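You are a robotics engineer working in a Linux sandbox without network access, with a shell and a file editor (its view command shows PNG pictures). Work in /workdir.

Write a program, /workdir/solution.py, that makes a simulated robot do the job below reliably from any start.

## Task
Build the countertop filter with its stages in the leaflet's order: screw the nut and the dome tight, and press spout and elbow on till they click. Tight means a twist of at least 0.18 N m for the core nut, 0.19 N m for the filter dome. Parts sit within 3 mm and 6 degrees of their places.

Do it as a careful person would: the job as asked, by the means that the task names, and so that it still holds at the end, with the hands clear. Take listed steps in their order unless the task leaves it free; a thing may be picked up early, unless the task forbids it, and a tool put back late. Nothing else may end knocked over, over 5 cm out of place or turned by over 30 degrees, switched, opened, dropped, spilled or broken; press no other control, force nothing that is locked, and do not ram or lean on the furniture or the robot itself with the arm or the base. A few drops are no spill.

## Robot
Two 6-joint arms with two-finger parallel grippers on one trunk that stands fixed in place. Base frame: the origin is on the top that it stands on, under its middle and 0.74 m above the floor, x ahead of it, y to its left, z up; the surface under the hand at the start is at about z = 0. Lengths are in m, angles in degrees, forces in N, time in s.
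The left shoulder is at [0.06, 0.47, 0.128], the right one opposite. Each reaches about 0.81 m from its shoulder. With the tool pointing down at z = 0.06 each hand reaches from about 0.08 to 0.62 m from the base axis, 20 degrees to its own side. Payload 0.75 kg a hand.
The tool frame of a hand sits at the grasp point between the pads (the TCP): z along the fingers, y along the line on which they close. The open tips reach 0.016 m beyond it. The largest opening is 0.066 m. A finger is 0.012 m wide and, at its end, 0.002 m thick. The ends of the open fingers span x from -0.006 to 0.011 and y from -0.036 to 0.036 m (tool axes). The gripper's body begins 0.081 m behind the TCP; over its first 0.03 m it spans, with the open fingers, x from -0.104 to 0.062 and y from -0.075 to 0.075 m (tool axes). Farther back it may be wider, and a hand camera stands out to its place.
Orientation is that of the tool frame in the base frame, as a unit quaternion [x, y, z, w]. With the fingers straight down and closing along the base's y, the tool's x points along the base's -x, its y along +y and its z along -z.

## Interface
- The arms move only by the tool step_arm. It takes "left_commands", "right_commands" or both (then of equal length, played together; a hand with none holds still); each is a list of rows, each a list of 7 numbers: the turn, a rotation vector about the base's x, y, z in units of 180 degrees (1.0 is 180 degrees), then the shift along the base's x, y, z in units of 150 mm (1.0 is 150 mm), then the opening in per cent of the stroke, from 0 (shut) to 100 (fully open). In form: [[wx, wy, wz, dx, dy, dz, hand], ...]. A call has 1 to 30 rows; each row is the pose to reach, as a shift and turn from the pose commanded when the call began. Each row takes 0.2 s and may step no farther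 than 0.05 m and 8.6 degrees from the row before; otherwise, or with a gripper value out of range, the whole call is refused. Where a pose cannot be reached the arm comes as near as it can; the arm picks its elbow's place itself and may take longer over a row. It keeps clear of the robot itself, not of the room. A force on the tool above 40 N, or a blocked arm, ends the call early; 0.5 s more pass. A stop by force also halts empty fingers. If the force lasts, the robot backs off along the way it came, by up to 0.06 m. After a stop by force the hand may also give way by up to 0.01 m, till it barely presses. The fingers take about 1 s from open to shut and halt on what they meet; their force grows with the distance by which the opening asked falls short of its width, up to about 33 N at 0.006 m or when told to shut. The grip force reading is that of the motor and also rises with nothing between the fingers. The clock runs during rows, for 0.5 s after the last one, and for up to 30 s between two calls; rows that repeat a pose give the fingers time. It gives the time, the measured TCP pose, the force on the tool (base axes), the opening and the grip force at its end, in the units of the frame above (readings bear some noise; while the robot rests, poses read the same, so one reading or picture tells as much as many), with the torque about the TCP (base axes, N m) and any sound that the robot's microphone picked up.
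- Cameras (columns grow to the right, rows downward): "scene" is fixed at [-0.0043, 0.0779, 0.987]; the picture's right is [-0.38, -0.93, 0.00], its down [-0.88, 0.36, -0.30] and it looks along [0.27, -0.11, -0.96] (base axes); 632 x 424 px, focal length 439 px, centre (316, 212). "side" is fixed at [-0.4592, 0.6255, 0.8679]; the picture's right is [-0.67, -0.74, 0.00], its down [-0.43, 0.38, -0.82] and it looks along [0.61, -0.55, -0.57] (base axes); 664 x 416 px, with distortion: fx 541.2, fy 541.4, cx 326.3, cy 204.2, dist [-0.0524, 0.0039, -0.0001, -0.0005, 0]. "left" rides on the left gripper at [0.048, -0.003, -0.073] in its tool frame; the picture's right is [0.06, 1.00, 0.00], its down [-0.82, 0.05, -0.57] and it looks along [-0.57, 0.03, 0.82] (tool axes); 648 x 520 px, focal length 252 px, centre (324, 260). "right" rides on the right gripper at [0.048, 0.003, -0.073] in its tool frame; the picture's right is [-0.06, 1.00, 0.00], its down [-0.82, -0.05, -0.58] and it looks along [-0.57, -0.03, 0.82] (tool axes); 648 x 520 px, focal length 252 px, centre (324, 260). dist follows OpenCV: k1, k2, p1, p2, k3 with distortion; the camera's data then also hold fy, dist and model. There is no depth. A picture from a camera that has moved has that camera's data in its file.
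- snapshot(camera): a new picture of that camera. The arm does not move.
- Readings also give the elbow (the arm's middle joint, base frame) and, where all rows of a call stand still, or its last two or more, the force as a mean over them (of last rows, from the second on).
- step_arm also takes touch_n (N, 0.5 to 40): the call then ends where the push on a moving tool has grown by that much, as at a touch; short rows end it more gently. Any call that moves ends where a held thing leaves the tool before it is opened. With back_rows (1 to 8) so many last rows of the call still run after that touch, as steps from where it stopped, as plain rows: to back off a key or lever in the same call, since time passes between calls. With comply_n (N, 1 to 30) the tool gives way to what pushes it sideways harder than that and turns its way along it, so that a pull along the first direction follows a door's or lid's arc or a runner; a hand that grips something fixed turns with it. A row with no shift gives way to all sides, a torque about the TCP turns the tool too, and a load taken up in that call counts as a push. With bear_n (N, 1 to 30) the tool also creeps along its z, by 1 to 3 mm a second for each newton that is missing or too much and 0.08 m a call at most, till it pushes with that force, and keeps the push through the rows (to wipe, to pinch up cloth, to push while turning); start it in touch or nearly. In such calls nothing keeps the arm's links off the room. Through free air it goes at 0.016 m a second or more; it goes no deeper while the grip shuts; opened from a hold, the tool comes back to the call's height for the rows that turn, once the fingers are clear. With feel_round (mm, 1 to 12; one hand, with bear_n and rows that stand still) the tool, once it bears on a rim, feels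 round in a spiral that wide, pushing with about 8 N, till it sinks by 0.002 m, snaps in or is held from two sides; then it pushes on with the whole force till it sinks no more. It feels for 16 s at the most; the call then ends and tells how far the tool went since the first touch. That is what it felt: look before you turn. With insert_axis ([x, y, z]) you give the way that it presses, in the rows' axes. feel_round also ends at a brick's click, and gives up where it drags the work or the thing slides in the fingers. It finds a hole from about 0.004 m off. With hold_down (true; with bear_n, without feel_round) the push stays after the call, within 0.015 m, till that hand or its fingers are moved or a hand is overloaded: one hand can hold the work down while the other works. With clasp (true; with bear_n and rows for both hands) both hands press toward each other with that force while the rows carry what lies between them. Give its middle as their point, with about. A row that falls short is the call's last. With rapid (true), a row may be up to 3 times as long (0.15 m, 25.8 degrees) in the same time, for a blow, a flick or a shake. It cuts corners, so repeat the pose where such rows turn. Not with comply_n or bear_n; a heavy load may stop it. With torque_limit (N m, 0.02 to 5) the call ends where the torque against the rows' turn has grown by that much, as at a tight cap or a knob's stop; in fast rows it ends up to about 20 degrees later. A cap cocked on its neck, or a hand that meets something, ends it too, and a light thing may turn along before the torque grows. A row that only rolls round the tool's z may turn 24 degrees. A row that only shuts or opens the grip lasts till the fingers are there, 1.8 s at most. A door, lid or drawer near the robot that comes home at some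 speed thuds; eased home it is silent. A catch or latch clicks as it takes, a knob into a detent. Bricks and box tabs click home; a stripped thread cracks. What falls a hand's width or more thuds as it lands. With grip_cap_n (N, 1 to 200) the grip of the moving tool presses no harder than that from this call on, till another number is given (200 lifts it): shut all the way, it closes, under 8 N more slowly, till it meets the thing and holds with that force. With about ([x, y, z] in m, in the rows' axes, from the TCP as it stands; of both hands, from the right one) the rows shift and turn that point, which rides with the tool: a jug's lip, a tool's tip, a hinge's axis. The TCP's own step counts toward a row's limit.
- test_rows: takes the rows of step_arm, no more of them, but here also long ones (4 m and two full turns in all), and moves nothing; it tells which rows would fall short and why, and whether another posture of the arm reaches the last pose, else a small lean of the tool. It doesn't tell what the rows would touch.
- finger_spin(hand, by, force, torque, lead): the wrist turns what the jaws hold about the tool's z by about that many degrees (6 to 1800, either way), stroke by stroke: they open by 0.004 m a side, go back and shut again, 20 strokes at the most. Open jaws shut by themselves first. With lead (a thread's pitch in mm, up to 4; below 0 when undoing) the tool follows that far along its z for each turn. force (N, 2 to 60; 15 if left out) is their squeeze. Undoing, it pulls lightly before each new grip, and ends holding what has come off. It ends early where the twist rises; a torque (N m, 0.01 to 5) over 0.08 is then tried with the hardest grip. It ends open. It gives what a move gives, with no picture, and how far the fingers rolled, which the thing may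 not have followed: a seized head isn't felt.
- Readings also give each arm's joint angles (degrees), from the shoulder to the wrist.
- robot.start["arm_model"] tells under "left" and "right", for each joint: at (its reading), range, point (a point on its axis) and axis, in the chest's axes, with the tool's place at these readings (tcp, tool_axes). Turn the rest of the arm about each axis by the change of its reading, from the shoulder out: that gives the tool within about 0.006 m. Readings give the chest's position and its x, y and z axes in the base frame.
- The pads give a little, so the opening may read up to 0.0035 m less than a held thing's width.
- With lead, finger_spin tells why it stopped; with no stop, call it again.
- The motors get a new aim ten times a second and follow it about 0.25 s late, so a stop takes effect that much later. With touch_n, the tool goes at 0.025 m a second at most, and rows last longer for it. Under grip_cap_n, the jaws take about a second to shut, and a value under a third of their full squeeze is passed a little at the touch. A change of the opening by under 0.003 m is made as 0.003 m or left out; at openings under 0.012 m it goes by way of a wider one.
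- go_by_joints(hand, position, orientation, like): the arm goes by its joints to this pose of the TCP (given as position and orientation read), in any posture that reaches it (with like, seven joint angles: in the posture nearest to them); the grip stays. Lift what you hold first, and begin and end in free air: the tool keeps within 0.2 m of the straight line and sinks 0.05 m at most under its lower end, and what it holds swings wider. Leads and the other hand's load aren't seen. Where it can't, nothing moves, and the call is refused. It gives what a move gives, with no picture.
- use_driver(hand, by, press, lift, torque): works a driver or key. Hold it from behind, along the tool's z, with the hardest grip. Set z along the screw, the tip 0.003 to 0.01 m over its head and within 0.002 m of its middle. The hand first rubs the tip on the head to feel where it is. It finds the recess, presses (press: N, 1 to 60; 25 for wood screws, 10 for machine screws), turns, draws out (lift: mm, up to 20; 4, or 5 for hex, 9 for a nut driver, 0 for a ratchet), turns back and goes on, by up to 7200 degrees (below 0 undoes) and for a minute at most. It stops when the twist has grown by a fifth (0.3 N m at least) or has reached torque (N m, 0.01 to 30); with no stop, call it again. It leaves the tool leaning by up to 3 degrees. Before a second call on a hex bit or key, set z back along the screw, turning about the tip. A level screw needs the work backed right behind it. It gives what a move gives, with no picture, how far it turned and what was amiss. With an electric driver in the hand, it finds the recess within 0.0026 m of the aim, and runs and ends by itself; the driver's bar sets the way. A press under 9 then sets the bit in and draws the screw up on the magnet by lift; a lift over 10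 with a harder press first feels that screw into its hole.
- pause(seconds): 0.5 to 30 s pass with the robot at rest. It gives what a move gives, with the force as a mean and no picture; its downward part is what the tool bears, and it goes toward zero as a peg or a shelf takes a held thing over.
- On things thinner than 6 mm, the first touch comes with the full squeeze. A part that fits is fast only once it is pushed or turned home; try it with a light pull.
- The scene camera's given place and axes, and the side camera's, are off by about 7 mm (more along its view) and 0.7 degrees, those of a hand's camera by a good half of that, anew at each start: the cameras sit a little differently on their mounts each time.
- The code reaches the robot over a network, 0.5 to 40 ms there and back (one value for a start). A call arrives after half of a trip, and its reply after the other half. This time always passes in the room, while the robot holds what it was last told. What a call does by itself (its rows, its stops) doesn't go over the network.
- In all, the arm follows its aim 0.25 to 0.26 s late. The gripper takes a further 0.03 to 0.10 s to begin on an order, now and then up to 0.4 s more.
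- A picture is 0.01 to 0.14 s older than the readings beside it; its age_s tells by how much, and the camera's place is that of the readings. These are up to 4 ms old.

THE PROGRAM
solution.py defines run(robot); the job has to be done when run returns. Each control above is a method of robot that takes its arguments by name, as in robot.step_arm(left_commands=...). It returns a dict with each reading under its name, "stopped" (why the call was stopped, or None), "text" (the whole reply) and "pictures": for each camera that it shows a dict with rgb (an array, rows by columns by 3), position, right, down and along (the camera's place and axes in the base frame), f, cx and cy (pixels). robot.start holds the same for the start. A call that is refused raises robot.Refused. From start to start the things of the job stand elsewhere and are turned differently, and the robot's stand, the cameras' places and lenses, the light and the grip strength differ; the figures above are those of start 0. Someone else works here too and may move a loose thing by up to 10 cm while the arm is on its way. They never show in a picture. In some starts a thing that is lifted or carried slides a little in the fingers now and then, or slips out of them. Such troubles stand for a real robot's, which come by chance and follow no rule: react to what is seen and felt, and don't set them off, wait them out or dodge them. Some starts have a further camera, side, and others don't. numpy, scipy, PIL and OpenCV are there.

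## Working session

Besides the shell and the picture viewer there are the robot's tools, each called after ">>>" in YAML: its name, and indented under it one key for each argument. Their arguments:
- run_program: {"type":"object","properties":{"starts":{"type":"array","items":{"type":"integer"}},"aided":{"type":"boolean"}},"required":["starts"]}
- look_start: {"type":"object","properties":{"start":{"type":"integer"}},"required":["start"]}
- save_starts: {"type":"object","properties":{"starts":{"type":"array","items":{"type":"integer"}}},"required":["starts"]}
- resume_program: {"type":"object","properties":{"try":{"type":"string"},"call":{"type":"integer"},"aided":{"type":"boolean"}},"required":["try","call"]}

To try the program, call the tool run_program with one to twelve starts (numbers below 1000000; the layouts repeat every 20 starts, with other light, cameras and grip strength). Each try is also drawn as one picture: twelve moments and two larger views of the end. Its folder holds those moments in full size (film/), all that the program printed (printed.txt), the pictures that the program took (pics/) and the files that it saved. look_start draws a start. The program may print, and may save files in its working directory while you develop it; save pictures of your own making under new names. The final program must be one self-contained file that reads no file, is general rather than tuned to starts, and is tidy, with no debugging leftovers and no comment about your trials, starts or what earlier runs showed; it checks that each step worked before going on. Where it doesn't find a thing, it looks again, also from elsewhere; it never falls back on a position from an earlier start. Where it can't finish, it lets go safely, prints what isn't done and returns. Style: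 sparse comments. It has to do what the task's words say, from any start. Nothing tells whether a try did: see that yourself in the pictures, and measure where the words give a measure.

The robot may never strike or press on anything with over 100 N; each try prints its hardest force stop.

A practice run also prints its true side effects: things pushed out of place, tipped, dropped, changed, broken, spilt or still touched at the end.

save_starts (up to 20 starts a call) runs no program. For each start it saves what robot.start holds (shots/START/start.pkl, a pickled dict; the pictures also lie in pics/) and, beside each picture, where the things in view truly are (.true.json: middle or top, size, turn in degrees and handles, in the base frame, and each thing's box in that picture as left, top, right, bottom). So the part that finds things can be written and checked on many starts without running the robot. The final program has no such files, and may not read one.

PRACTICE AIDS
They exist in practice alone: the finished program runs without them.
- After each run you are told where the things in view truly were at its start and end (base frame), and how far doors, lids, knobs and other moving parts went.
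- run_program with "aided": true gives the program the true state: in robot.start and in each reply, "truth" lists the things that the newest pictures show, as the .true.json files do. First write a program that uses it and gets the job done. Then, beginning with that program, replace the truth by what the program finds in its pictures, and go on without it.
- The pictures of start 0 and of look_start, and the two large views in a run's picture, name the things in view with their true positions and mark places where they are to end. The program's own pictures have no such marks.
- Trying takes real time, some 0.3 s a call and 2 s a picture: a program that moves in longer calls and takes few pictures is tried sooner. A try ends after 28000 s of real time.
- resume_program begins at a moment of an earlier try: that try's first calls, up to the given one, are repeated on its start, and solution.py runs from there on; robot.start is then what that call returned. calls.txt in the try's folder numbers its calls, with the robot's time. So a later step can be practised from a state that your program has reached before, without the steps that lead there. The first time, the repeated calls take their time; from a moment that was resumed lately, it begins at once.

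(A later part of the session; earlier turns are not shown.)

```bash
cd /workdir; cat src/7_sight.py src/8_work.py
```

```text
class Scene(Bench):
    """Finds things in the pictures."""

    def assembly(self):
        shape = Shape().add(BASE, np.eye(4))
        for part in self.built:
            shape.add(part.shape, part.seat)
        return shape

    def survey(self):
        """Finds the base and the loose parts with the scene camera."""
        for arm in self.arms.values():
            self.park(arm)
        view = View(self.robot.snapshot(camera='scene')['pictures']['scene'])
        low, high, yaws = np.array([0.08, -0.55]), np.array([0.55, 0.55]), np.arange(0, 360, 10)
        if self.base is None:
            self.base = scan(view, BASE, low, high, 0, yaws, 0.005)[0][1]
        else:
            centre, yaws = self.base[:2, 3], heading(self.base[:, 0]) + np.arange(-60, 61, 10)
            self.base = scan(view, self.assembly(), centre - 0.13, centre + 0.13, 0, yaws, 0.005)[0][1]
        self.base = levelled(refine([view], self.assembly(), self.base, spread((0.1, 0.1, 4), (3, 3, 0.1))).pose)
        log('base', 1000 * self.base[:3, 3], heading(self.base[:, 0]))  #D
        mask(view, placed(BASE_BULK, self.base))
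        for part in self.built:
            mask(view, placed(part.bulk, self.base @ part.seat))
        for part in (DOME, *STAGES, ELBOW, SEAL, NUT, PLATE):
            if part not in self.built and part is not self.held and not self.is_on(part):
                found = scan(view, part.shape, low, high, part.rests, [0] if part.round else np.arange(0, 360, 45), 0.003)
                self.places[part] = found[0][1]
                mask(view, placed(part.bulk, found[0][1]))
                log(part.name, 1000 * found[0][1][:2, 3], [round(float(s), 2) for s, _ in found])  #D
        self.far = self.far or max(pose[0, 3] for pose in self.places.values()) + 0.07

    def is_on(self, part):
        """Whether a part is let go on its seat or over it, though not yet checked."""
        if part not in self.places:
            return False
        return np.linalg.norm(gap(self.base @ part.seat, self.places[part])[3:5]) < 0.006

    def calibrate(self, arm):
        arm.opening = FULL_OPENING
        arm.find_mount()
        shape, place, sightings = self.assembly(), self.base[:3, 3], []
        for side, lean, reach, roll in ((0, 15, 0.31, 0), (0, 15, 0.29, 60), (0, 15, 0.29, -60), (45, 30, 0.26, 20),
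                                        (-45, 30, 0.26, -20), (0, 45, 0.22, 0), (0, 25, 0.25, 0)):
            try:
                view = self.look_at(arm, place + 0.03 * Z, side, lean, reach, roll)
            except Trouble as trouble:
                log(trouble)  #D
                continue
            rough = spread((3, 3, 5), (20, 20, 8)) if len(sightings) < 3 else spread(1.2, 5)
            fit = refine([view], shape, self.base, rough, 4000, 3)
            note('base', view, fit)  #D
            if fit.quality > 0.5:
                sightings.append((view, fit))
                self.base, misfits = arm.calibrate(sightings, place)
        if len(sightings) < 4 or misfits.max() > 16:
            raise Trouble(f'the {arm.side} camera does not show the base where it should be')
        arm.calibrated = True

    def see_base(self, view, sigma=spread((0.3, 0.3, 1.5), (3, 3, 1))):
        fit = refine([view], self.assembly(), self.base, sigma)
        note('base', view, fit, 'moved', 1000 * gap(self.base, fit.pose)[3:])  #D
        if fit.quality < 0.5:
            raise Trouble('the base is not where it was')
        self.base = levelled(fit.pose)

    def see_held(self, arm, view):
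        part, guess = self.held, arm.tool @ self.grasp
        masked, view.free = view.free, view.free if part is SPOUT else view.bare
        for sigma, count in ((spread(3, 2), 1500), (spread(12, 5), 8000)):
            fit = refine([view], part.shape, guess, sigma, count, 2)
            note('held', view, fit, 'moved', 1000 * gap(guess, fit.pose)[3:], np.degrees(gap(guess, fit.pose)[:3]))  #D
            if fit.quality > 0.6:
                break
        if fit.quality < 0.45:
            raise Trouble(f'the {part.name} is not to be seen in the hand')
        self.grasp, view.free = inverse(arm.tool) @ fit.pose, masked
        mask(view, placed(part.bulk, fit.pose))

    def see_seated(self, view, part):
        """Measures the base, and the part on it; returns how far that is above its seat."""
        whole = view.free.copy()
        mask(view, placed(part.bulk, self.places[part]))
        before = self.base
        self.see_base(view)
        view.free, guess = whole, self.base @ inverse(before) @ self.places[part]
        fit = refine([view], part.shape, guess, spread((1.5, 1.5, 0.01 if part.round else 4), (1, 1, 3)))
        off = gap(self.base @ part.seat, fit.pose)
        note('seated', view, fit, 'off', 1000 * off[3:], np.degrees(off[:3]))  #D
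        if fit.quality < 0.45 or fit.colour < 0.08:
            raise Trouble(f'the {part.name} is not to be seen on the base')
        self.places[part] = fit.pose
        return off[5]

    def spot(self, view, part, reach):
        """Looks for a loose part within reach of where it was. Returns whether it is there."""
        centre, yaws = self.places[part][:2, 3], [0] if part.round else np.arange(0, 360, 15)
        for _, pose in scan(view, part.shape, centre - reach, centre + reach, part.rests, yaws, 0.003, 2):
            fit = refine([view], part.shape, pose, spread((0.5, 0.5, 0.01 if part.round else 8), (3, 3, 2)))
            note('spot ' + part.name, view, fit)  #D
            if fit.quality > 0.5 and fit.colour > 0.25:
                self.places[part] = levelled(fit.pose)
                return True
        return False

    def spot_spout(self, view, centre):
        leans = frame(ORIGIN, rotation(np.radians(1.7) * np.r_[[ORIGIN], spokes(Z, 10)]))
        turns = (leans[:, None] @ turned(Z, np.arange(0, 360, 3.0))).reshape(-1, 4, 4)
        for _, pose in scan(view, SOCKET, centre - 0.16, centre + 0.16, SPOUT.rests, [0], 0.003, 3):
            foot = refine([view], SOCKET, pose, spread((0.3, 0.3, 0.01), (3, 3, 1)))
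            if foot.quality > 0.6:
                poses = upright(foot.pose[:3, 3]) @ turns
                poses = poses[np.argsort(-match([view], SPOUT.shape, poses, 0.0015, 200))[:8]]
                fit = max((Fit([view], SOCKETED, pose, spread((1, 1, 3), 1)) for pose in poses), key=lambda f: f.quality)
                note('spot spout', view, fit)  #D
                if fit.quality > 0.77 and fit.count > 115:
                    self.places[SPOUT] = fit.pose
                    return True
        return False

    def find_spout(self, arm):
        """The spout is too thin for the scene camera, and stands among the parts that go on last."""
        centre = np.mean([self.places[part][:3, 3] for part in (PLATE, NUT, DOME, ELBOW) if part in self.places], axis=0)
        for side, lean in ((-25, 30), (25, 30), (-50, 35), (0, 20), (50, 35)):
            if self.spot_spout(self.look_at(arm, centre + 0.06 * Z, side, lean, 0.32), centre[:2]):
                return
        raise Trouble('the spout is not to be seen')

    def inspect(self, arm, part):
        """Looks over the part and its neighbours before the hand goes down among them."""
        arm.opening = FULL_OPENING
        target = self.places[part][:3, 3]
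        view = self.look_at(arm, target + part.height / 3 * Z, 0, 15, 0.27 + part.height / 4)
        for other, pose in list(self.places.items()):
            shown = view.free[view.index(view.project(pose[:3, 3] + other.height / 3 * Z))]
            if other is not SPOUT and (other is part or shown and np.linalg.norm(pose[:3, 3] - target) < 0.2):
                if not (self.spot(view, other, 0.018) or self.spot(view, other, 0.13)) and other is part:
                    raise Trouble(f'the {part.name} is not where it was')


TIP = np.array([0.008, 0, 0.016])
SHOULDER = 0.148


class Job(Scene):
    def plan(self, arm, part):
        """The grasp that suits both the part's place and its seat."""
        there = self.cost(arm, self.base @ part.seat @ part.grasps, part.width + 0.01, part, part.entry + 0.015 - part.level)
        cost = self.cost(arm, self.places[part] @ part.grasps, part.width + 0.02, part, 0.05) + part.drawbacks
        cost += there.min(1, keepdims=True) if part.round else there
        log('plan', part.name, np.unravel_index(cost.argmin(), cost.shape), cost.min())  #D
        return part.grasps.reshape(-1, 4, 4)[cost.argmin()]

    def pick(self, arm, part):
        self.inspect(arm, part)
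        grasp = self.plan(arm, part)
        arm.opening = min(part.width + 0.022, FULL_OPENING)
        hover = max(0.022, part.height + 0.008 - transform(grasp, TIP)[2])
        for _ in range(3):
            guess = self.places[part]
            self.travel(arm, raised(guess @ grasp, hover))
            view = arm.look()
            shape, sigma = SOCKETED if part is SPOUT else part.shape, spread((1, 1, 0.01 if part.round else 4), 3)
            fit = refine([view], shape, guess, sigma)
            note(part.name, view, fit, 'moved', 1000 * gap(guess, fit.pose)[3:])  #D
            if fit.quality < 0.55:
                raise Trouble(f'the {part.name} is not where it was')
            self.places[part] = fit.pose if part is SPOUT else levelled(fit.pose)
            if np.linalg.norm(gap(guess, fit.pose)[3:]) < 0.006:
                break
        goal = self.places[part] @ grasp
        arm.settle(raised(goal, hover - 0.008), 0.001, 0.004)
        if arm.lower(goal, 6) > 0.004:
            raise Trouble(f'the fingers are held up above the {part.name}')
        arm.settle(goal, 0.001, 0.002, 1)
        arm.grip(0, part.squeeze)
        log('gripped', 1000 * arm.width, arm.reply[arm.side + '_gripper_force'])  #D
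        self.held, self.grasp = part, inverse(arm.tool) @ self.places.pop(part)
        arm.move(raised(arm.tool, 0.045 if part is SPOUT else 0.025), 0.01, rest=0)

    def over(self, level, yaw):
        """The tool pose that holds the part over its seat at this height; a round one with the hand along yaw."""
        part, tool = self.held, inverse(self.grasp)
        if part.round:
            tool = turned(Z, yaw + 90 - heading(tool[:, 1]) - heading(self.base[:, 0])) @ tool
        return raised(self.base @ part.seat @ tool, level - part.level)

    def misplaced(self, arm):
        """How far the held part is beside its seat's axis, how high it is above the base, and how much it leans."""
        pose = inverse(self.base) @ arm.tool @ self.grasp
        return np.linalg.norm(pose[:2, 3] - self.held.seat[:2, 3]), pose[2, 3], angle(pose[:3, 2], Z)

    def see_both(self, arm):
        view = arm.look()
        self.see_held(arm, view)
        self.see_base(view)
        log('   misplaced', np.array(self.misplaced(arm)) * [1000, 1000, 1])  #D

    def centre(self, arm, level, yaw, within):
        for _ in range(4):
            arm.settle(self.over(level, yaw), min(within, 0.0008), 0.002)
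            self.see_both(arm)
            aside, _, lean = self.misplaced(arm)
            if aside < within and lean < 1.5:
                break

    def approach(self, arm, within):
        """Brings the held part just above what it goes over. Returns the hand's yaw there."""
        part = self.held
        tools = self.over(part.level, ALL_ROUND if part.round else 0).reshape(-1, 4, 4)
        yaw = ALL_ROUND[self.cost(arm, tools, part.width + 0.01, part, part.entry + 0.015 - part.level).argmin()]
        tool = self.over(part.entry + 0.015, yaw)
        away = unit(rotate(tool, arm.mount[:3, 3]) * [1, 1, 0]) if part.round else unit(rotate(self.base, part.seat[:3, 3] * [1, 1, 0]))
        self.travel(arm, frame((0.05 if part is DOME else 0.02) * away) @ tool)
        self.see_both(arm)
        self.centre(arm, part.entry + 0.006, yaw, within)
        return yaw

    def thread(self, arm, level, yaw, most, hop=0.0014):
        """Lowers the held part to this height. Where it is held up, it is lifted and tried a little aside."""
        ahead = unit(rotate(arm.tool, -arm.mount[:3, 3]) * [1, 1, 0])
        across, left = np.cross(Z, ahead), 0
        for shift in hop * np.array([ORIGIN, ahead, -ahead, across, -across]):
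            goal = frame(shift) @ self.over(level, yaw)
            if left:
                arm.ease()
                arm.settle(raised(goal, left + 0.004), 0.0006, 0.002)
            if (left := arm.lower(goal, most)) < 0.004:
                self.base = frame(shift) @ self.base
                return
        raise Trouble(f'the {self.held.name} is held up above its seat')

    def release(self, arm):
        arm.ease()
        arm.grip(min(self.held.width + 0.012, FULL_OPENING))
        self.places[self.held], self.held = arm.tool @ self.grasp, None

    def back_off(self, arm, length=BACK_OFF):
        arm.move(arm.tool @ frame(-length * Z), 0.015)

    def accept(self, part):
        self.places.pop(part)
        self.built.append(part)

    def press_down(self, arm, part, yaw):
        """Presses on a disc with a fingertip on either side of the core, and checks that it is seated."""
        for ahead in (0, 0.002, -0.002):
            tool = pointing(self.base[:3, 3], yaw, 38) @ frame(-TIP - ahead * X)
            top = self.places[part][2, 3] - self.base[2, 3] + part.height
            arm.settle(raised(tool, top + 0.008), 0.001)
            arm.grip(0.022)
            arm.lower(raised(tool, part.level + part.height - 0.004), 25, 0.008, 0)
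            self.places[part] = raised(self.base @ part.seat, transform(arm.tool, TIP)[2] - part.level - part.height)
            arm.ease()
            arm.opening = 0.05
            self.back_off(arm)
            if self.see_seated(arm.look(), part) < 0.0018:
                return
        raise Trouble(f'the {part.name} does not go down')

    def slide_on(self, arm, part):
        yaw = self.approach(arm, 0.0012)
        checkpoint(self, part.name + ' above', yaw=yaw)  #D
        self.thread(arm, max(SHOULDER - 0.008, part.level), yaw, 7)
        arm.lower(self.over(part.level - 0.0005, yaw), 12, 0.025)
        self.release(arm)
        self.back_off(arm)
        if self.see_seated(arm.look(), part) > 0.002:
            self.press_down(arm, part, yaw)

    def push_on(self, arm, part):
        """The seal is a snug fit: it has to meet the core's shoulder squarely."""
        yaw = self.approach(arm, 0.0012)
        checkpoint(self, part.name + ' above', yaw=yaw)  #D
        self.centre(arm, SHOULDER + 0.005, yaw, 0.0006)
        for most in (10, 18, 25, 32):
            arm.lower(self.over(SHOULDER - 0.014, yaw), most, 0.006)
            self.see_both(arm)
            aside, level, lean = self.misplaced(arm)
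            if level < SHOULDER - 0.008 or lean > 4 or aside > 0.0028:
                break
        if level > SHOULDER - 0.008:
            raise Trouble('the seal does not go onto the core')
        arm.lower(self.over(part.level, yaw), 28, 0.018, 0.008)
        self.release(arm)
        self.press_down(arm, part, yaw)

    def withdraw(self, arm):
        """Gets the hand clear after a step went wrong. What it still holds is lifted off the base."""
        if self.held and arm.width < self.held.width - 0.008:
            self.held = None
        arm.ease()
        if not self.held:
            arm.grip(min(max(arm.width + 0.012, 0.04), FULL_OPENING))
            self.back_off(arm)
        else:
            aside, level, _ = self.misplaced(arm)
            if aside < 0.03 and level < self.held.entry + 0.01:
                arm.move(raised(arm.tool, self.held.entry + 0.015 - level), 0.01)

    def install(self, part):
        arm, other = (self.arms[side] for side in ('left', 'right')[::1 if part in (SEAL, *STAGES) else -1])
        for attempt in range(5):
            try:
                if attempt:
                    self.withdraw(arm)
                    self.survey()
                self.park(other)
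                if not arm.calibrated:
                    self.calibrate(arm)
                if arm.side == 'right' and not (SPOUT in self.places or SPOUT in self.built or self.held):
                    self.find_spout(arm)
                if not self.held:
                    checkpoint(self, part.name)  #D
                    self.pick(arm, part)
                getattr(self, METHODS.get(part, 'slide_on'))(arm, part)
                return self.accept(part)
            except Trouble as trouble:
                log('TROUBLE', trouble)  #D
        raise Trouble(f'the {part.name} could not be fitted')

    def screw_on(self, arm, part):
        yaw = self.approach(arm, 0.001)
        checkpoint(self, part.name + ' above', yaw=yaw)  #D
        raise SystemExit


METHODS = {SEAL: 'push_on', NUT: 'screw_on'}


def run(robot):
    job = Job(robot)
    job.survey()
    try:
        for part in PARTS:
            job.install(part)
    except (SystemExit, Trouble) as trouble:
        print('Not done:', trouble)
```

```bash
cd /workdir; cat src/0_dev.txt src/1_geometry.py src/2_shapes.py
```

```text
import os, pickle, time
np.set_printoptions(precision=2, suppress=True, linewidth=200)
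DEV = dict(calls=[], trace=[], n=0, t=0, quiet=False, out='.')
def log(*a):
    with open(DEV['out'] + '/log.txt', 'a') as f:
        print('%3d %5.1f' % (DEV['n'], DEV['t']), *[('%.2f' % x) if isinstance(x, float) else x for x in a], file=f)
def trace(kind, **k): DEV['trace'].append((kind, k))
def note(tag, view, fit, *a):
    log(tag, 'q %.2f n %d c %.2f' % (fit.quality, fit.count, getattr(fit, 'colour', 0)), 1000 * fit.pose[:3, 3], 'tilt', np.degrees(fit.pose[:2, 2]), 'yaw %.1f' % heading(fit.pose[:, 0]), *a)
    im = np.clip(view.image[..., ::-1], 0, 255).astype(np.uint8).copy(); im[~view.free] //= 2
    im = cv2.resize(im, None, fx=2, fy=2)
    if id(view) in getattr(fit, 'marks', {}):
        for p, o, g in zip(*fit.marks[id(view)]):
            cv2.circle(im, tuple(map(int, (2 * p + 0.5).round())), 1, (0, 255, 0) if abs(o) < 1 and g > 0.034 else (0, 0, 255), -1)
    os.makedirs(DEV['out'] + '/fits', exist_ok=True)
    cv2.imwrite(DEV['out'] + '/fits/%03d_%s.jpg' % (DEV['n'], tag.replace(' ', '_')), im, [1, 85])
class Recorder:
    def __init__(s, robot):
        s.robot, s.start, s.Refused = robot, robot.start, robot.Refused
        s.keep('start', {}, robot.start)
    def keep(s, name, k, r):
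        r = dict(r)
        if 'pictures' in r:
            r['pictures'] = {c: dict(p, rgb=cv2.imencode('.png', p['rgb'], [16, 1])[1]) for c, p in r['pictures'].items()}
        with open('calls.pkl', 'ab') as f: pickle.dump((name, k, r), f)
    def __getattr__(s, name):
        def call(**k):
            DEV['n'] += 1
            r = getattr(s.robot, name)(**k); s.keep(name, k, r)
            DEV['t'] = r.get('t', DEV['t']); DEV['truth'] = r.get('truth', DEV.get('truth'))
            usual = ('stops so far', 'left_', 'right_', 'chest', 't:', 'left joints allow', 'right joints allow', 'taken', 'truth')
            odd = [l for l in r['text'].split('\n') if l and not l.startswith(usual)]
            if odd and name != 'snapshot': log('      >>', name, odd)
            return r
        return call
class _Out(pickle.Pickler):
    def persistent_id(s, o): return o.name if isinstance(o, Part) else None
class _In(pickle.Unpickler):
    def persistent_load(s, n): return next(p for p in PARTS if p.name == n)
def checkpoint(job, tag, **extra):
    log('=====', tag)
    st = dict(job={k: v for k, v in job.__dict__.items() if k not in ('robot', 'arms')}, n=DEV['n'], extra=extra,
              arms={h: {k: v for k, v in a.__dict__.items() if k != 'robot'} for h, a in job.arms.items()})
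    with open(DEV['out'] + '/ck_%03d_%s.pkl' % (DEV['n'], tag.replace(' ', '_')), 'wb') as f: _Out(f).dump(st)
def restore(robot, path):
    st = _In(open(path, 'rb')).load(); job = Job.__new__(Job); job.__dict__.update(st['job']); job.robot = robot; job.arms = {}
    for h, d in st['arms'].items():
        a = job.arms[h] = Arm.__new__(Arm); a.__dict__.update(d); a.robot = robot
    DEV['n'] = st['n']; job.__dict__.setdefault('shunned', [])
    return job, st['extra']
def truly(robot, camera, *names):
    r = robot.snapshot(camera=camera)
    for t in (r.get('truth') or {}).get('things', []) if isinstance(r.get('truth'), dict) else r.get('truth') or []:
        if any(n in t['name'] for n in names): log('   TRUE', t['name'], t['centre'], 'yaw', t.get('yaw'), 'tilt', t.get('tilt'), t.get('foot_top_z'))
    return r
"""Builds the countertop filter: seal, five stages, plate, nut, dome, spout and inlet elbow.

Poses are 4 x 4 matrices in the base frame. Lengths are in m, angles in degrees.
"""
import itertools

import cv2
import numpy as np
from scipy.optimize import least_squares
from scipy.spatial.transform import Rotation

X, Y, Z = np.eye(3)
ORIGIN = np.zeros(3)


class Trouble(Exception):
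    """A step did not work out."""


def unit(v):
    return v / (np.linalg.norm(v, axis=-1, keepdims=True) + 1e-12)


def frame(position=ORIGIN, axes=np.eye(3)):
    position, axes = np.asarray(position, float), np.asarray(axes, float)
    pose = np.zeros(np.broadcast_shapes(position.shape[:-1], axes.shape[:-2]) + (4, 4))
    pose[..., :3, :3], pose[..., :3, 3], pose[..., 3, 3] = axes, position, 1
    return pose


def rotation(vector):
    vector = np.asarray(vector, float)
    matrices = Rotation.from_rotvec(vector.reshape(-1, 3)).as_matrix()
    return matrices.reshape(vector.shape[:-1] + (3, 3))


def turned(axis, degrees):
    return frame(ORIGIN, rotation(np.radians(degrees)[..., None] * axis))


def inverse(pose):
    return np.linalg.inv(pose)


def rotate(pose, vectors):
    return vectors @ np.swapaxes(pose[..., :3, :3], -1, -2)


def transform(pose, points):
    return rotate(pose, points) + (pose[..., None, :3, 3] if np.ndim(points) > 1 else pose[..., :3, 3])


def nudge(pose, change):
    """Turns a pose about its own origin by change[:3] (radians) and shifts it by change[3:]."""
    change = np.asarray(change, float)
    return frame(pose[..., :3, 3] + change[..., 3:], rotation(change[..., :3]) @ pose[..., :3, :3])


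def gap(a, b):
    """The change that nudges pose a onto pose b."""
    turn = b[..., :3, :3] @ np.swapaxes(a[..., :3, :3], -1, -2)
    vector = Rotation.from_matrix(turn.reshape(-1, 3, 3)).as_rotvec().reshape(turn.shape[:-1])
    return np.concatenate([vector, b[..., :3, 3] - a[..., :3, 3]], -1)


def raised(pose, height):
    return frame(height * Z) @ pose


def heading(vector):
    return np.degrees(np.arctan2(vector[..., 1], vector[..., 0]))


def angle(a, b):
    return np.degrees(np.arccos(np.clip((unit(a) * unit(b)).sum(-1), -1, 1)))


def wrap(degrees):
    return (degrees + 180) % 360 - 180


def upright(position, yaw=0.0):
    return frame(position) @ turned(Z, yaw)


def pointing(position, yaw, lean):
    """A tool pose with the fingers down, leant so that they point along yaw with the camera low."""
    return upright(position, yaw) @ turned(Y, 180.0 - np.asarray(lean))


def spread(turn, shift):
    """Standard deviations of a pose, from degrees and millimetres (one number or three)."""
    return np.r_[np.radians(turn) * np.ones(3), np.asarray(shift) / 1000 * np.ones(3)]


# Colours as log(R/G), log(B/G), log(G), each with its tolerance.
COLOURS = {
    'red': ((0.87, -0.03, 4.5), (0.22, 0.1, 0.6)),
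    'white': ((-0.02, -0.01, 5.5), (0.07, 0.08, 0.35)),
    'gold': ((0.15, -0.56, 5.2), (0.09, 0.16, 0.5)),
    'black': ((-0.06, 0.04, 4.25), (0.08, 0.09, 0.4)),
    'pink': ((0.33, -0.03, 4.95), (0.1, 0.08, 0.5)),
    'green': ((-0.35, -0.24, 5.2), (0.11, 0.1, 0.45)),
    'grey': ((-0.08, 0.05, 4.9), (0.07, 0.08, 0.4)),
    'slate': ((-0.17, 0.05, 4.25), (0.1, 0.08, 0.45)),
    'yellow': ((0.14, -1.1, 5.1), (0.12, 0.3, 0.6)),
    'blue': ((-0.55, 0.6, 4.4), (0.28, 0.25, 0.8)),
    'orange': ((0.7, -0.75, 4.6), (0.22, 0.25, 0.6)),
}


def spokes(axis, count):
    first = unit(np.cross(axis, Y if abs(axis[1]) < 0.9 else X))
    a = np.linspace(0, 2 * np.pi, count, endpoint=False)[:, None]
    return np.cos(a) * first + np.sin(a) * np.cross(axis, first)


class Shape:
    """What a thing looks like: edges, coloured spots, and cylinders that hide what is behind.

    An edge sample shows while both of its normals face the camera. With a radius, it stands for
    the outline of a round bar along its tangent.
    """

    def __init__(self):
        self.edges = np.zeros((0, 13))
        self.spots = {}
        self.solids = []

    def edge(self, points, tangents, radius=0.0, normal=ORIGIN, other=ORIGIN):
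        columns = np.broadcast_arrays(points, tangents, normal, other)
        self.edges = np.r_[self.edges, np.c_[np.hstack(columns), np.full(len(points), radius)]]

    def rim(self, centre, radius, count, face=1, wall=0):
        """A level circle, seen from above (or below) and, with wall, only its near or far half."""
        out = spokes(Z, count)
        self.edge(centre + radius * out, np.cross(Z, out), 0.0, face * Z, wall * out)
        return self

    def bar(self, points, radius):
        tangents = unit(np.gradient(points, axis=0))
        self.edge(points, tangents, radius)
        self.edge(points, -tangents, radius)
        return self

    def paint(self, colour, points, normals):
        spots = np.hstack(np.broadcast_arrays(points, normals))
        self.spots[colour] = np.r_[self.spots.get(colour, np.zeros((0, 6))), spots]

    def lathe(self, profile, count):
        """The outline of a body that is round about z, from its profile: (radius, height) going up."""
        profile = np.array([(0, profile[0][1]), *profile, (0, profile[-1][1])])
        normals, out = unit(np.diff(profile, axis=0))[:, ::-1] * [1, -1], spokes(Z, count)
        faces = [radial * out + axial * Z for radial, axial in normals]
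        for (radius, height), below, above in zip(profile[1:], faces, faces[1:]):
            for sign in (1, -1):
                self.edge(radius * out + height * Z, np.cross(Z, out), 0.0, sign * below, -sign * above)
        radius, widest = profile[:, 0].max(), profile[profile[:, 0] == profile[:, 0].max(), 1]
        a, b = widest.min() * Z, widest.max() * Z
        if (along := round(count * (b - a)[2] / radius / 6)) > 1:
            self.bar(np.linspace(a, b, along + 2)[1:-1], radius)
        return self

    def fill(self, colour, low, high, radius):
        """Makes a cylinder about z solid and paints it."""
        self.paint(colour, high * Z + 0.65 * radius * spokes(Z, 10), Z)
        self.paint(colour, low * Z + 0.65 * radius * spokes(Z, 10), -Z)
        if high - low > 0.4 * radius:
            self.paint(colour, (low + high) / 2 * Z + radius * spokes(Z, 8), spokes(Z, 8))
        self.solids.append((low * Z, high * Z, radius))
        return self

    def add(self, other, pose):
        e = other.edges
        turned_columns = [rotate(pose, e[:, k:k + 3]) for k in (3, 6, 9)]
        self.edges = np.r_[self.edges, np.hstack([transform(pose, e[:, :3]), *turned_columns, e[:, 12:]])]
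        for colour, spots in other.spots.items():
            self.paint(colour, transform(pose, spots[:, :3]), rotate(pose, spots[:, 3:]))
        self.solids += [(*transform(pose, np.array([a, b])), r) for a, b, r in other.solids]
        return self


def washer_shape(colour, radius, height):
    chamfer, hole = 0.0005, 0.0064
    inner = radius - chamfer
    shape = Shape().lathe([(inner, 0), (radius, chamfer), (radius, height - chamfer), (inner, height)], 48)
    shape.rim(height * Z, inner, 24, wall=1).rim(height * Z, hole, 24).rim(ORIGIN, hole, 12, -1)
    return shape.fill(colour, 0, height, inner)


def stage_shape(colour):
    shape = Shape().rim(0.0199 * Z, 0.0216, 48).rim(0.0199 * Z, 0.00635, 24).rim(ORIGIN, 0.0216, 42, -1)
    for height in (0, 0.0025, 0.0175):
        shape.rim(height * Z, 0.02195, 36, wall=1)
    return shape.bar(np.linspace(0.005 * Z, 0.015 * Z, 4), 0.0216).fill(colour, 0, 0.0199, 0.0216)


def nut_shape():
    shape = Shape().rim(0.014 * Z, 0.01385, 48).rim(0.014 * Z, 0.0041, 24).rim(0.0042 * Z, 0.01385, 36, wall=1)
    return shape.fill('yellow', 0, 0.014, 0.0135)


SLAB_TOP, BOSS_TOP, STUD_TOP, COLLAR_TOP, NIPPLE_TOP = 0.024, 0.038, 0.164, 0.0294, 0.0433
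OUTLET, INLET = np.array([0.062, -0.02, 0]), np.array([-0.062, 0.02, 0])


def base_shape():
    shape, fillet, corner = Shape(), 0.0026, 0.0257
    centres = np.array([[1, 1, 0], [-1, 1, 0], [-1, -1, 0], [1, -1, 0]]) * [0.085 - corner, 0.06 - corner, 0]
    for k, centre in enumerate(centres):
        side = np.linspace(centre, centres[(k + 1) % 4], 14 if k % 2 else 24)
        a = np.radians(90 * k + np.r_[np.linspace(10, 80, 6), np.full(len(side), 90)])
        out = np.c_[np.cos(a), np.sin(a), 0 * a]
        points = np.r_[np.tile(centre, (6, 1)), side] + (corner - fillet) * out
        shape.edge(points + (SLAB_TOP - fillet) * Z, np.cross(Z, out), fillet, Z, -out)
        shape.edge(points + (0.0022 + fillet) * Z, np.cross(Z, out), fillet, Z, out)
        shape.paint('white', np.array([centre, centre * [0.4, 1.3, 1]]) + SLAB_TOP * Z, Z)
    shape.rim(0.0366 * Z, 0.025, 30)
    shape.rim(SLAB_TOP * Z, 0.025, 30, wall=1)
    shape.bar(np.linspace(0.06 * Z, 0.144 * Z, 16), 0.0058)
    shape.bar(np.linspace(0.151 * Z, 0.161 * Z, 6), 0.0037)
    shape.rim(STUD_TOP * Z, 0.0032, 14, wall=-1)
    shape.solids += [(SLAB_TOP * Z, 0.0366 * Z, 0.025), (BOSS_TOP * Z, 0.147 * Z, 0.0058)]
    for port, colour in ((OUTLET, 'blue'), (INLET, 'orange')):
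        shape.rim(port + COLLAR_TOP * Z, 0.0104, 20, wall=-1)
        shape.rim(port + SLAB_TOP * Z, 0.0104, 20, wall=1)
        shape.rim(port + NIPPLE_TOP * Z, 0.0026, 10)
        shape.paint(colour, port + COLLAR_TOP * Z + 0.0075 * spokes(Z, 6), Z)
    return shape


def dome_shape():
    shape = Shape().lathe([(0.029, 0), (0.029, 0.0175)], 42).rim(0.0175 * Z, 0.0253, 36)
    shape.paint('blue', 0.009 * Z + 0.029 * spokes(Z, 16), spokes(Z, 16))
    shape.lathe([(0.0289, 0.1448), (0.0289, 0.1592), (0.0254, 0.163)], 42).fill('blue', 0.1448, 0.163, 0.0254)
    return shape.bar(np.linspace(0.03 * Z, 0.135 * Z, 12), 0.0289)


def tube_shape():
    """The spout above its sleeve. The hook reaches along -y."""
    a = np.radians(np.linspace(0, 180, 24))[:, None]
    hook = 0.1106 * Z + 0.0282 * (np.sin(a) * Z + (np.cos(a) - 1) * Y)
    tail = np.linspace(hook[-1], hook[-1] * Y + 0.097 * Z, 4)[1:]
    line = np.r_[np.linspace(0.038 * Z, 0.1106 * Z, 18, endpoint=False), hook, tail]
    shape, joints = Shape().bar(line, 0.0047), line[[0, 19, 23, 27, 31, 35, 39, -1]]
    shape.solids = [(a, b, 0.0047) for a, b in zip(joints, joints[1:])]
    return shape


def sleeve_shape():
    shape = Shape().lathe([(0.0077, 0), (0.01, 0.0023), (0.01, 0.032), (0.008, 0.034)], 30)
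    return shape.rim(0.034 * Z, 0.008, 16, wall=1)


def socket_shape():
    """The tray's socket with the foot of the spout in it."""
    shape = Shape().lathe([(0.014, 0), (0.014, 0.0275)], 36).bar(np.linspace(0.038 * Z, 0.06 * Z, 6), 0.0047)
    shape.solids = [(ORIGIN, 0.0275 * Z, 0.014)]
    shape.paint('slate', 0.013 * Z + 0.014 * spokes(Z, 12), spokes(Z, 12))
    return shape.rim(0.034 * Z, 0.008, 16, wall=1).rim(0.032 * Z, 0.01, 16, wall=1)


def elbow_shape():
    """The branch points along -x."""
    shape = sleeve_shape().fill('orange', 0, 0.034, 0.009)
    branch = Shape().rim(0.0255 * Z, 0.0096, 24).rim(0.0255 * Z, 0.0096, 24, -1, 1)
    branch.rim(0.0282 * Z, 0.0077, 24).rim(0.0282 * Z, 0.005, 14).bar(np.linspace(0.011 * Z, 0.023 * Z, 7), 0.0096)
    branch.paint('orange', 0.017 * Z + 0.0096 * spokes(Z, 12), spokes(Z, 12))
    branch.solids += [(ORIGIN, 0.0255 * Z, 0.0096), (ORIGIN, 0.0282 * Z, 0.0077)]
    return shape.add(branch, frame(0.0232 * Z) @ turned(Y, -90))
```

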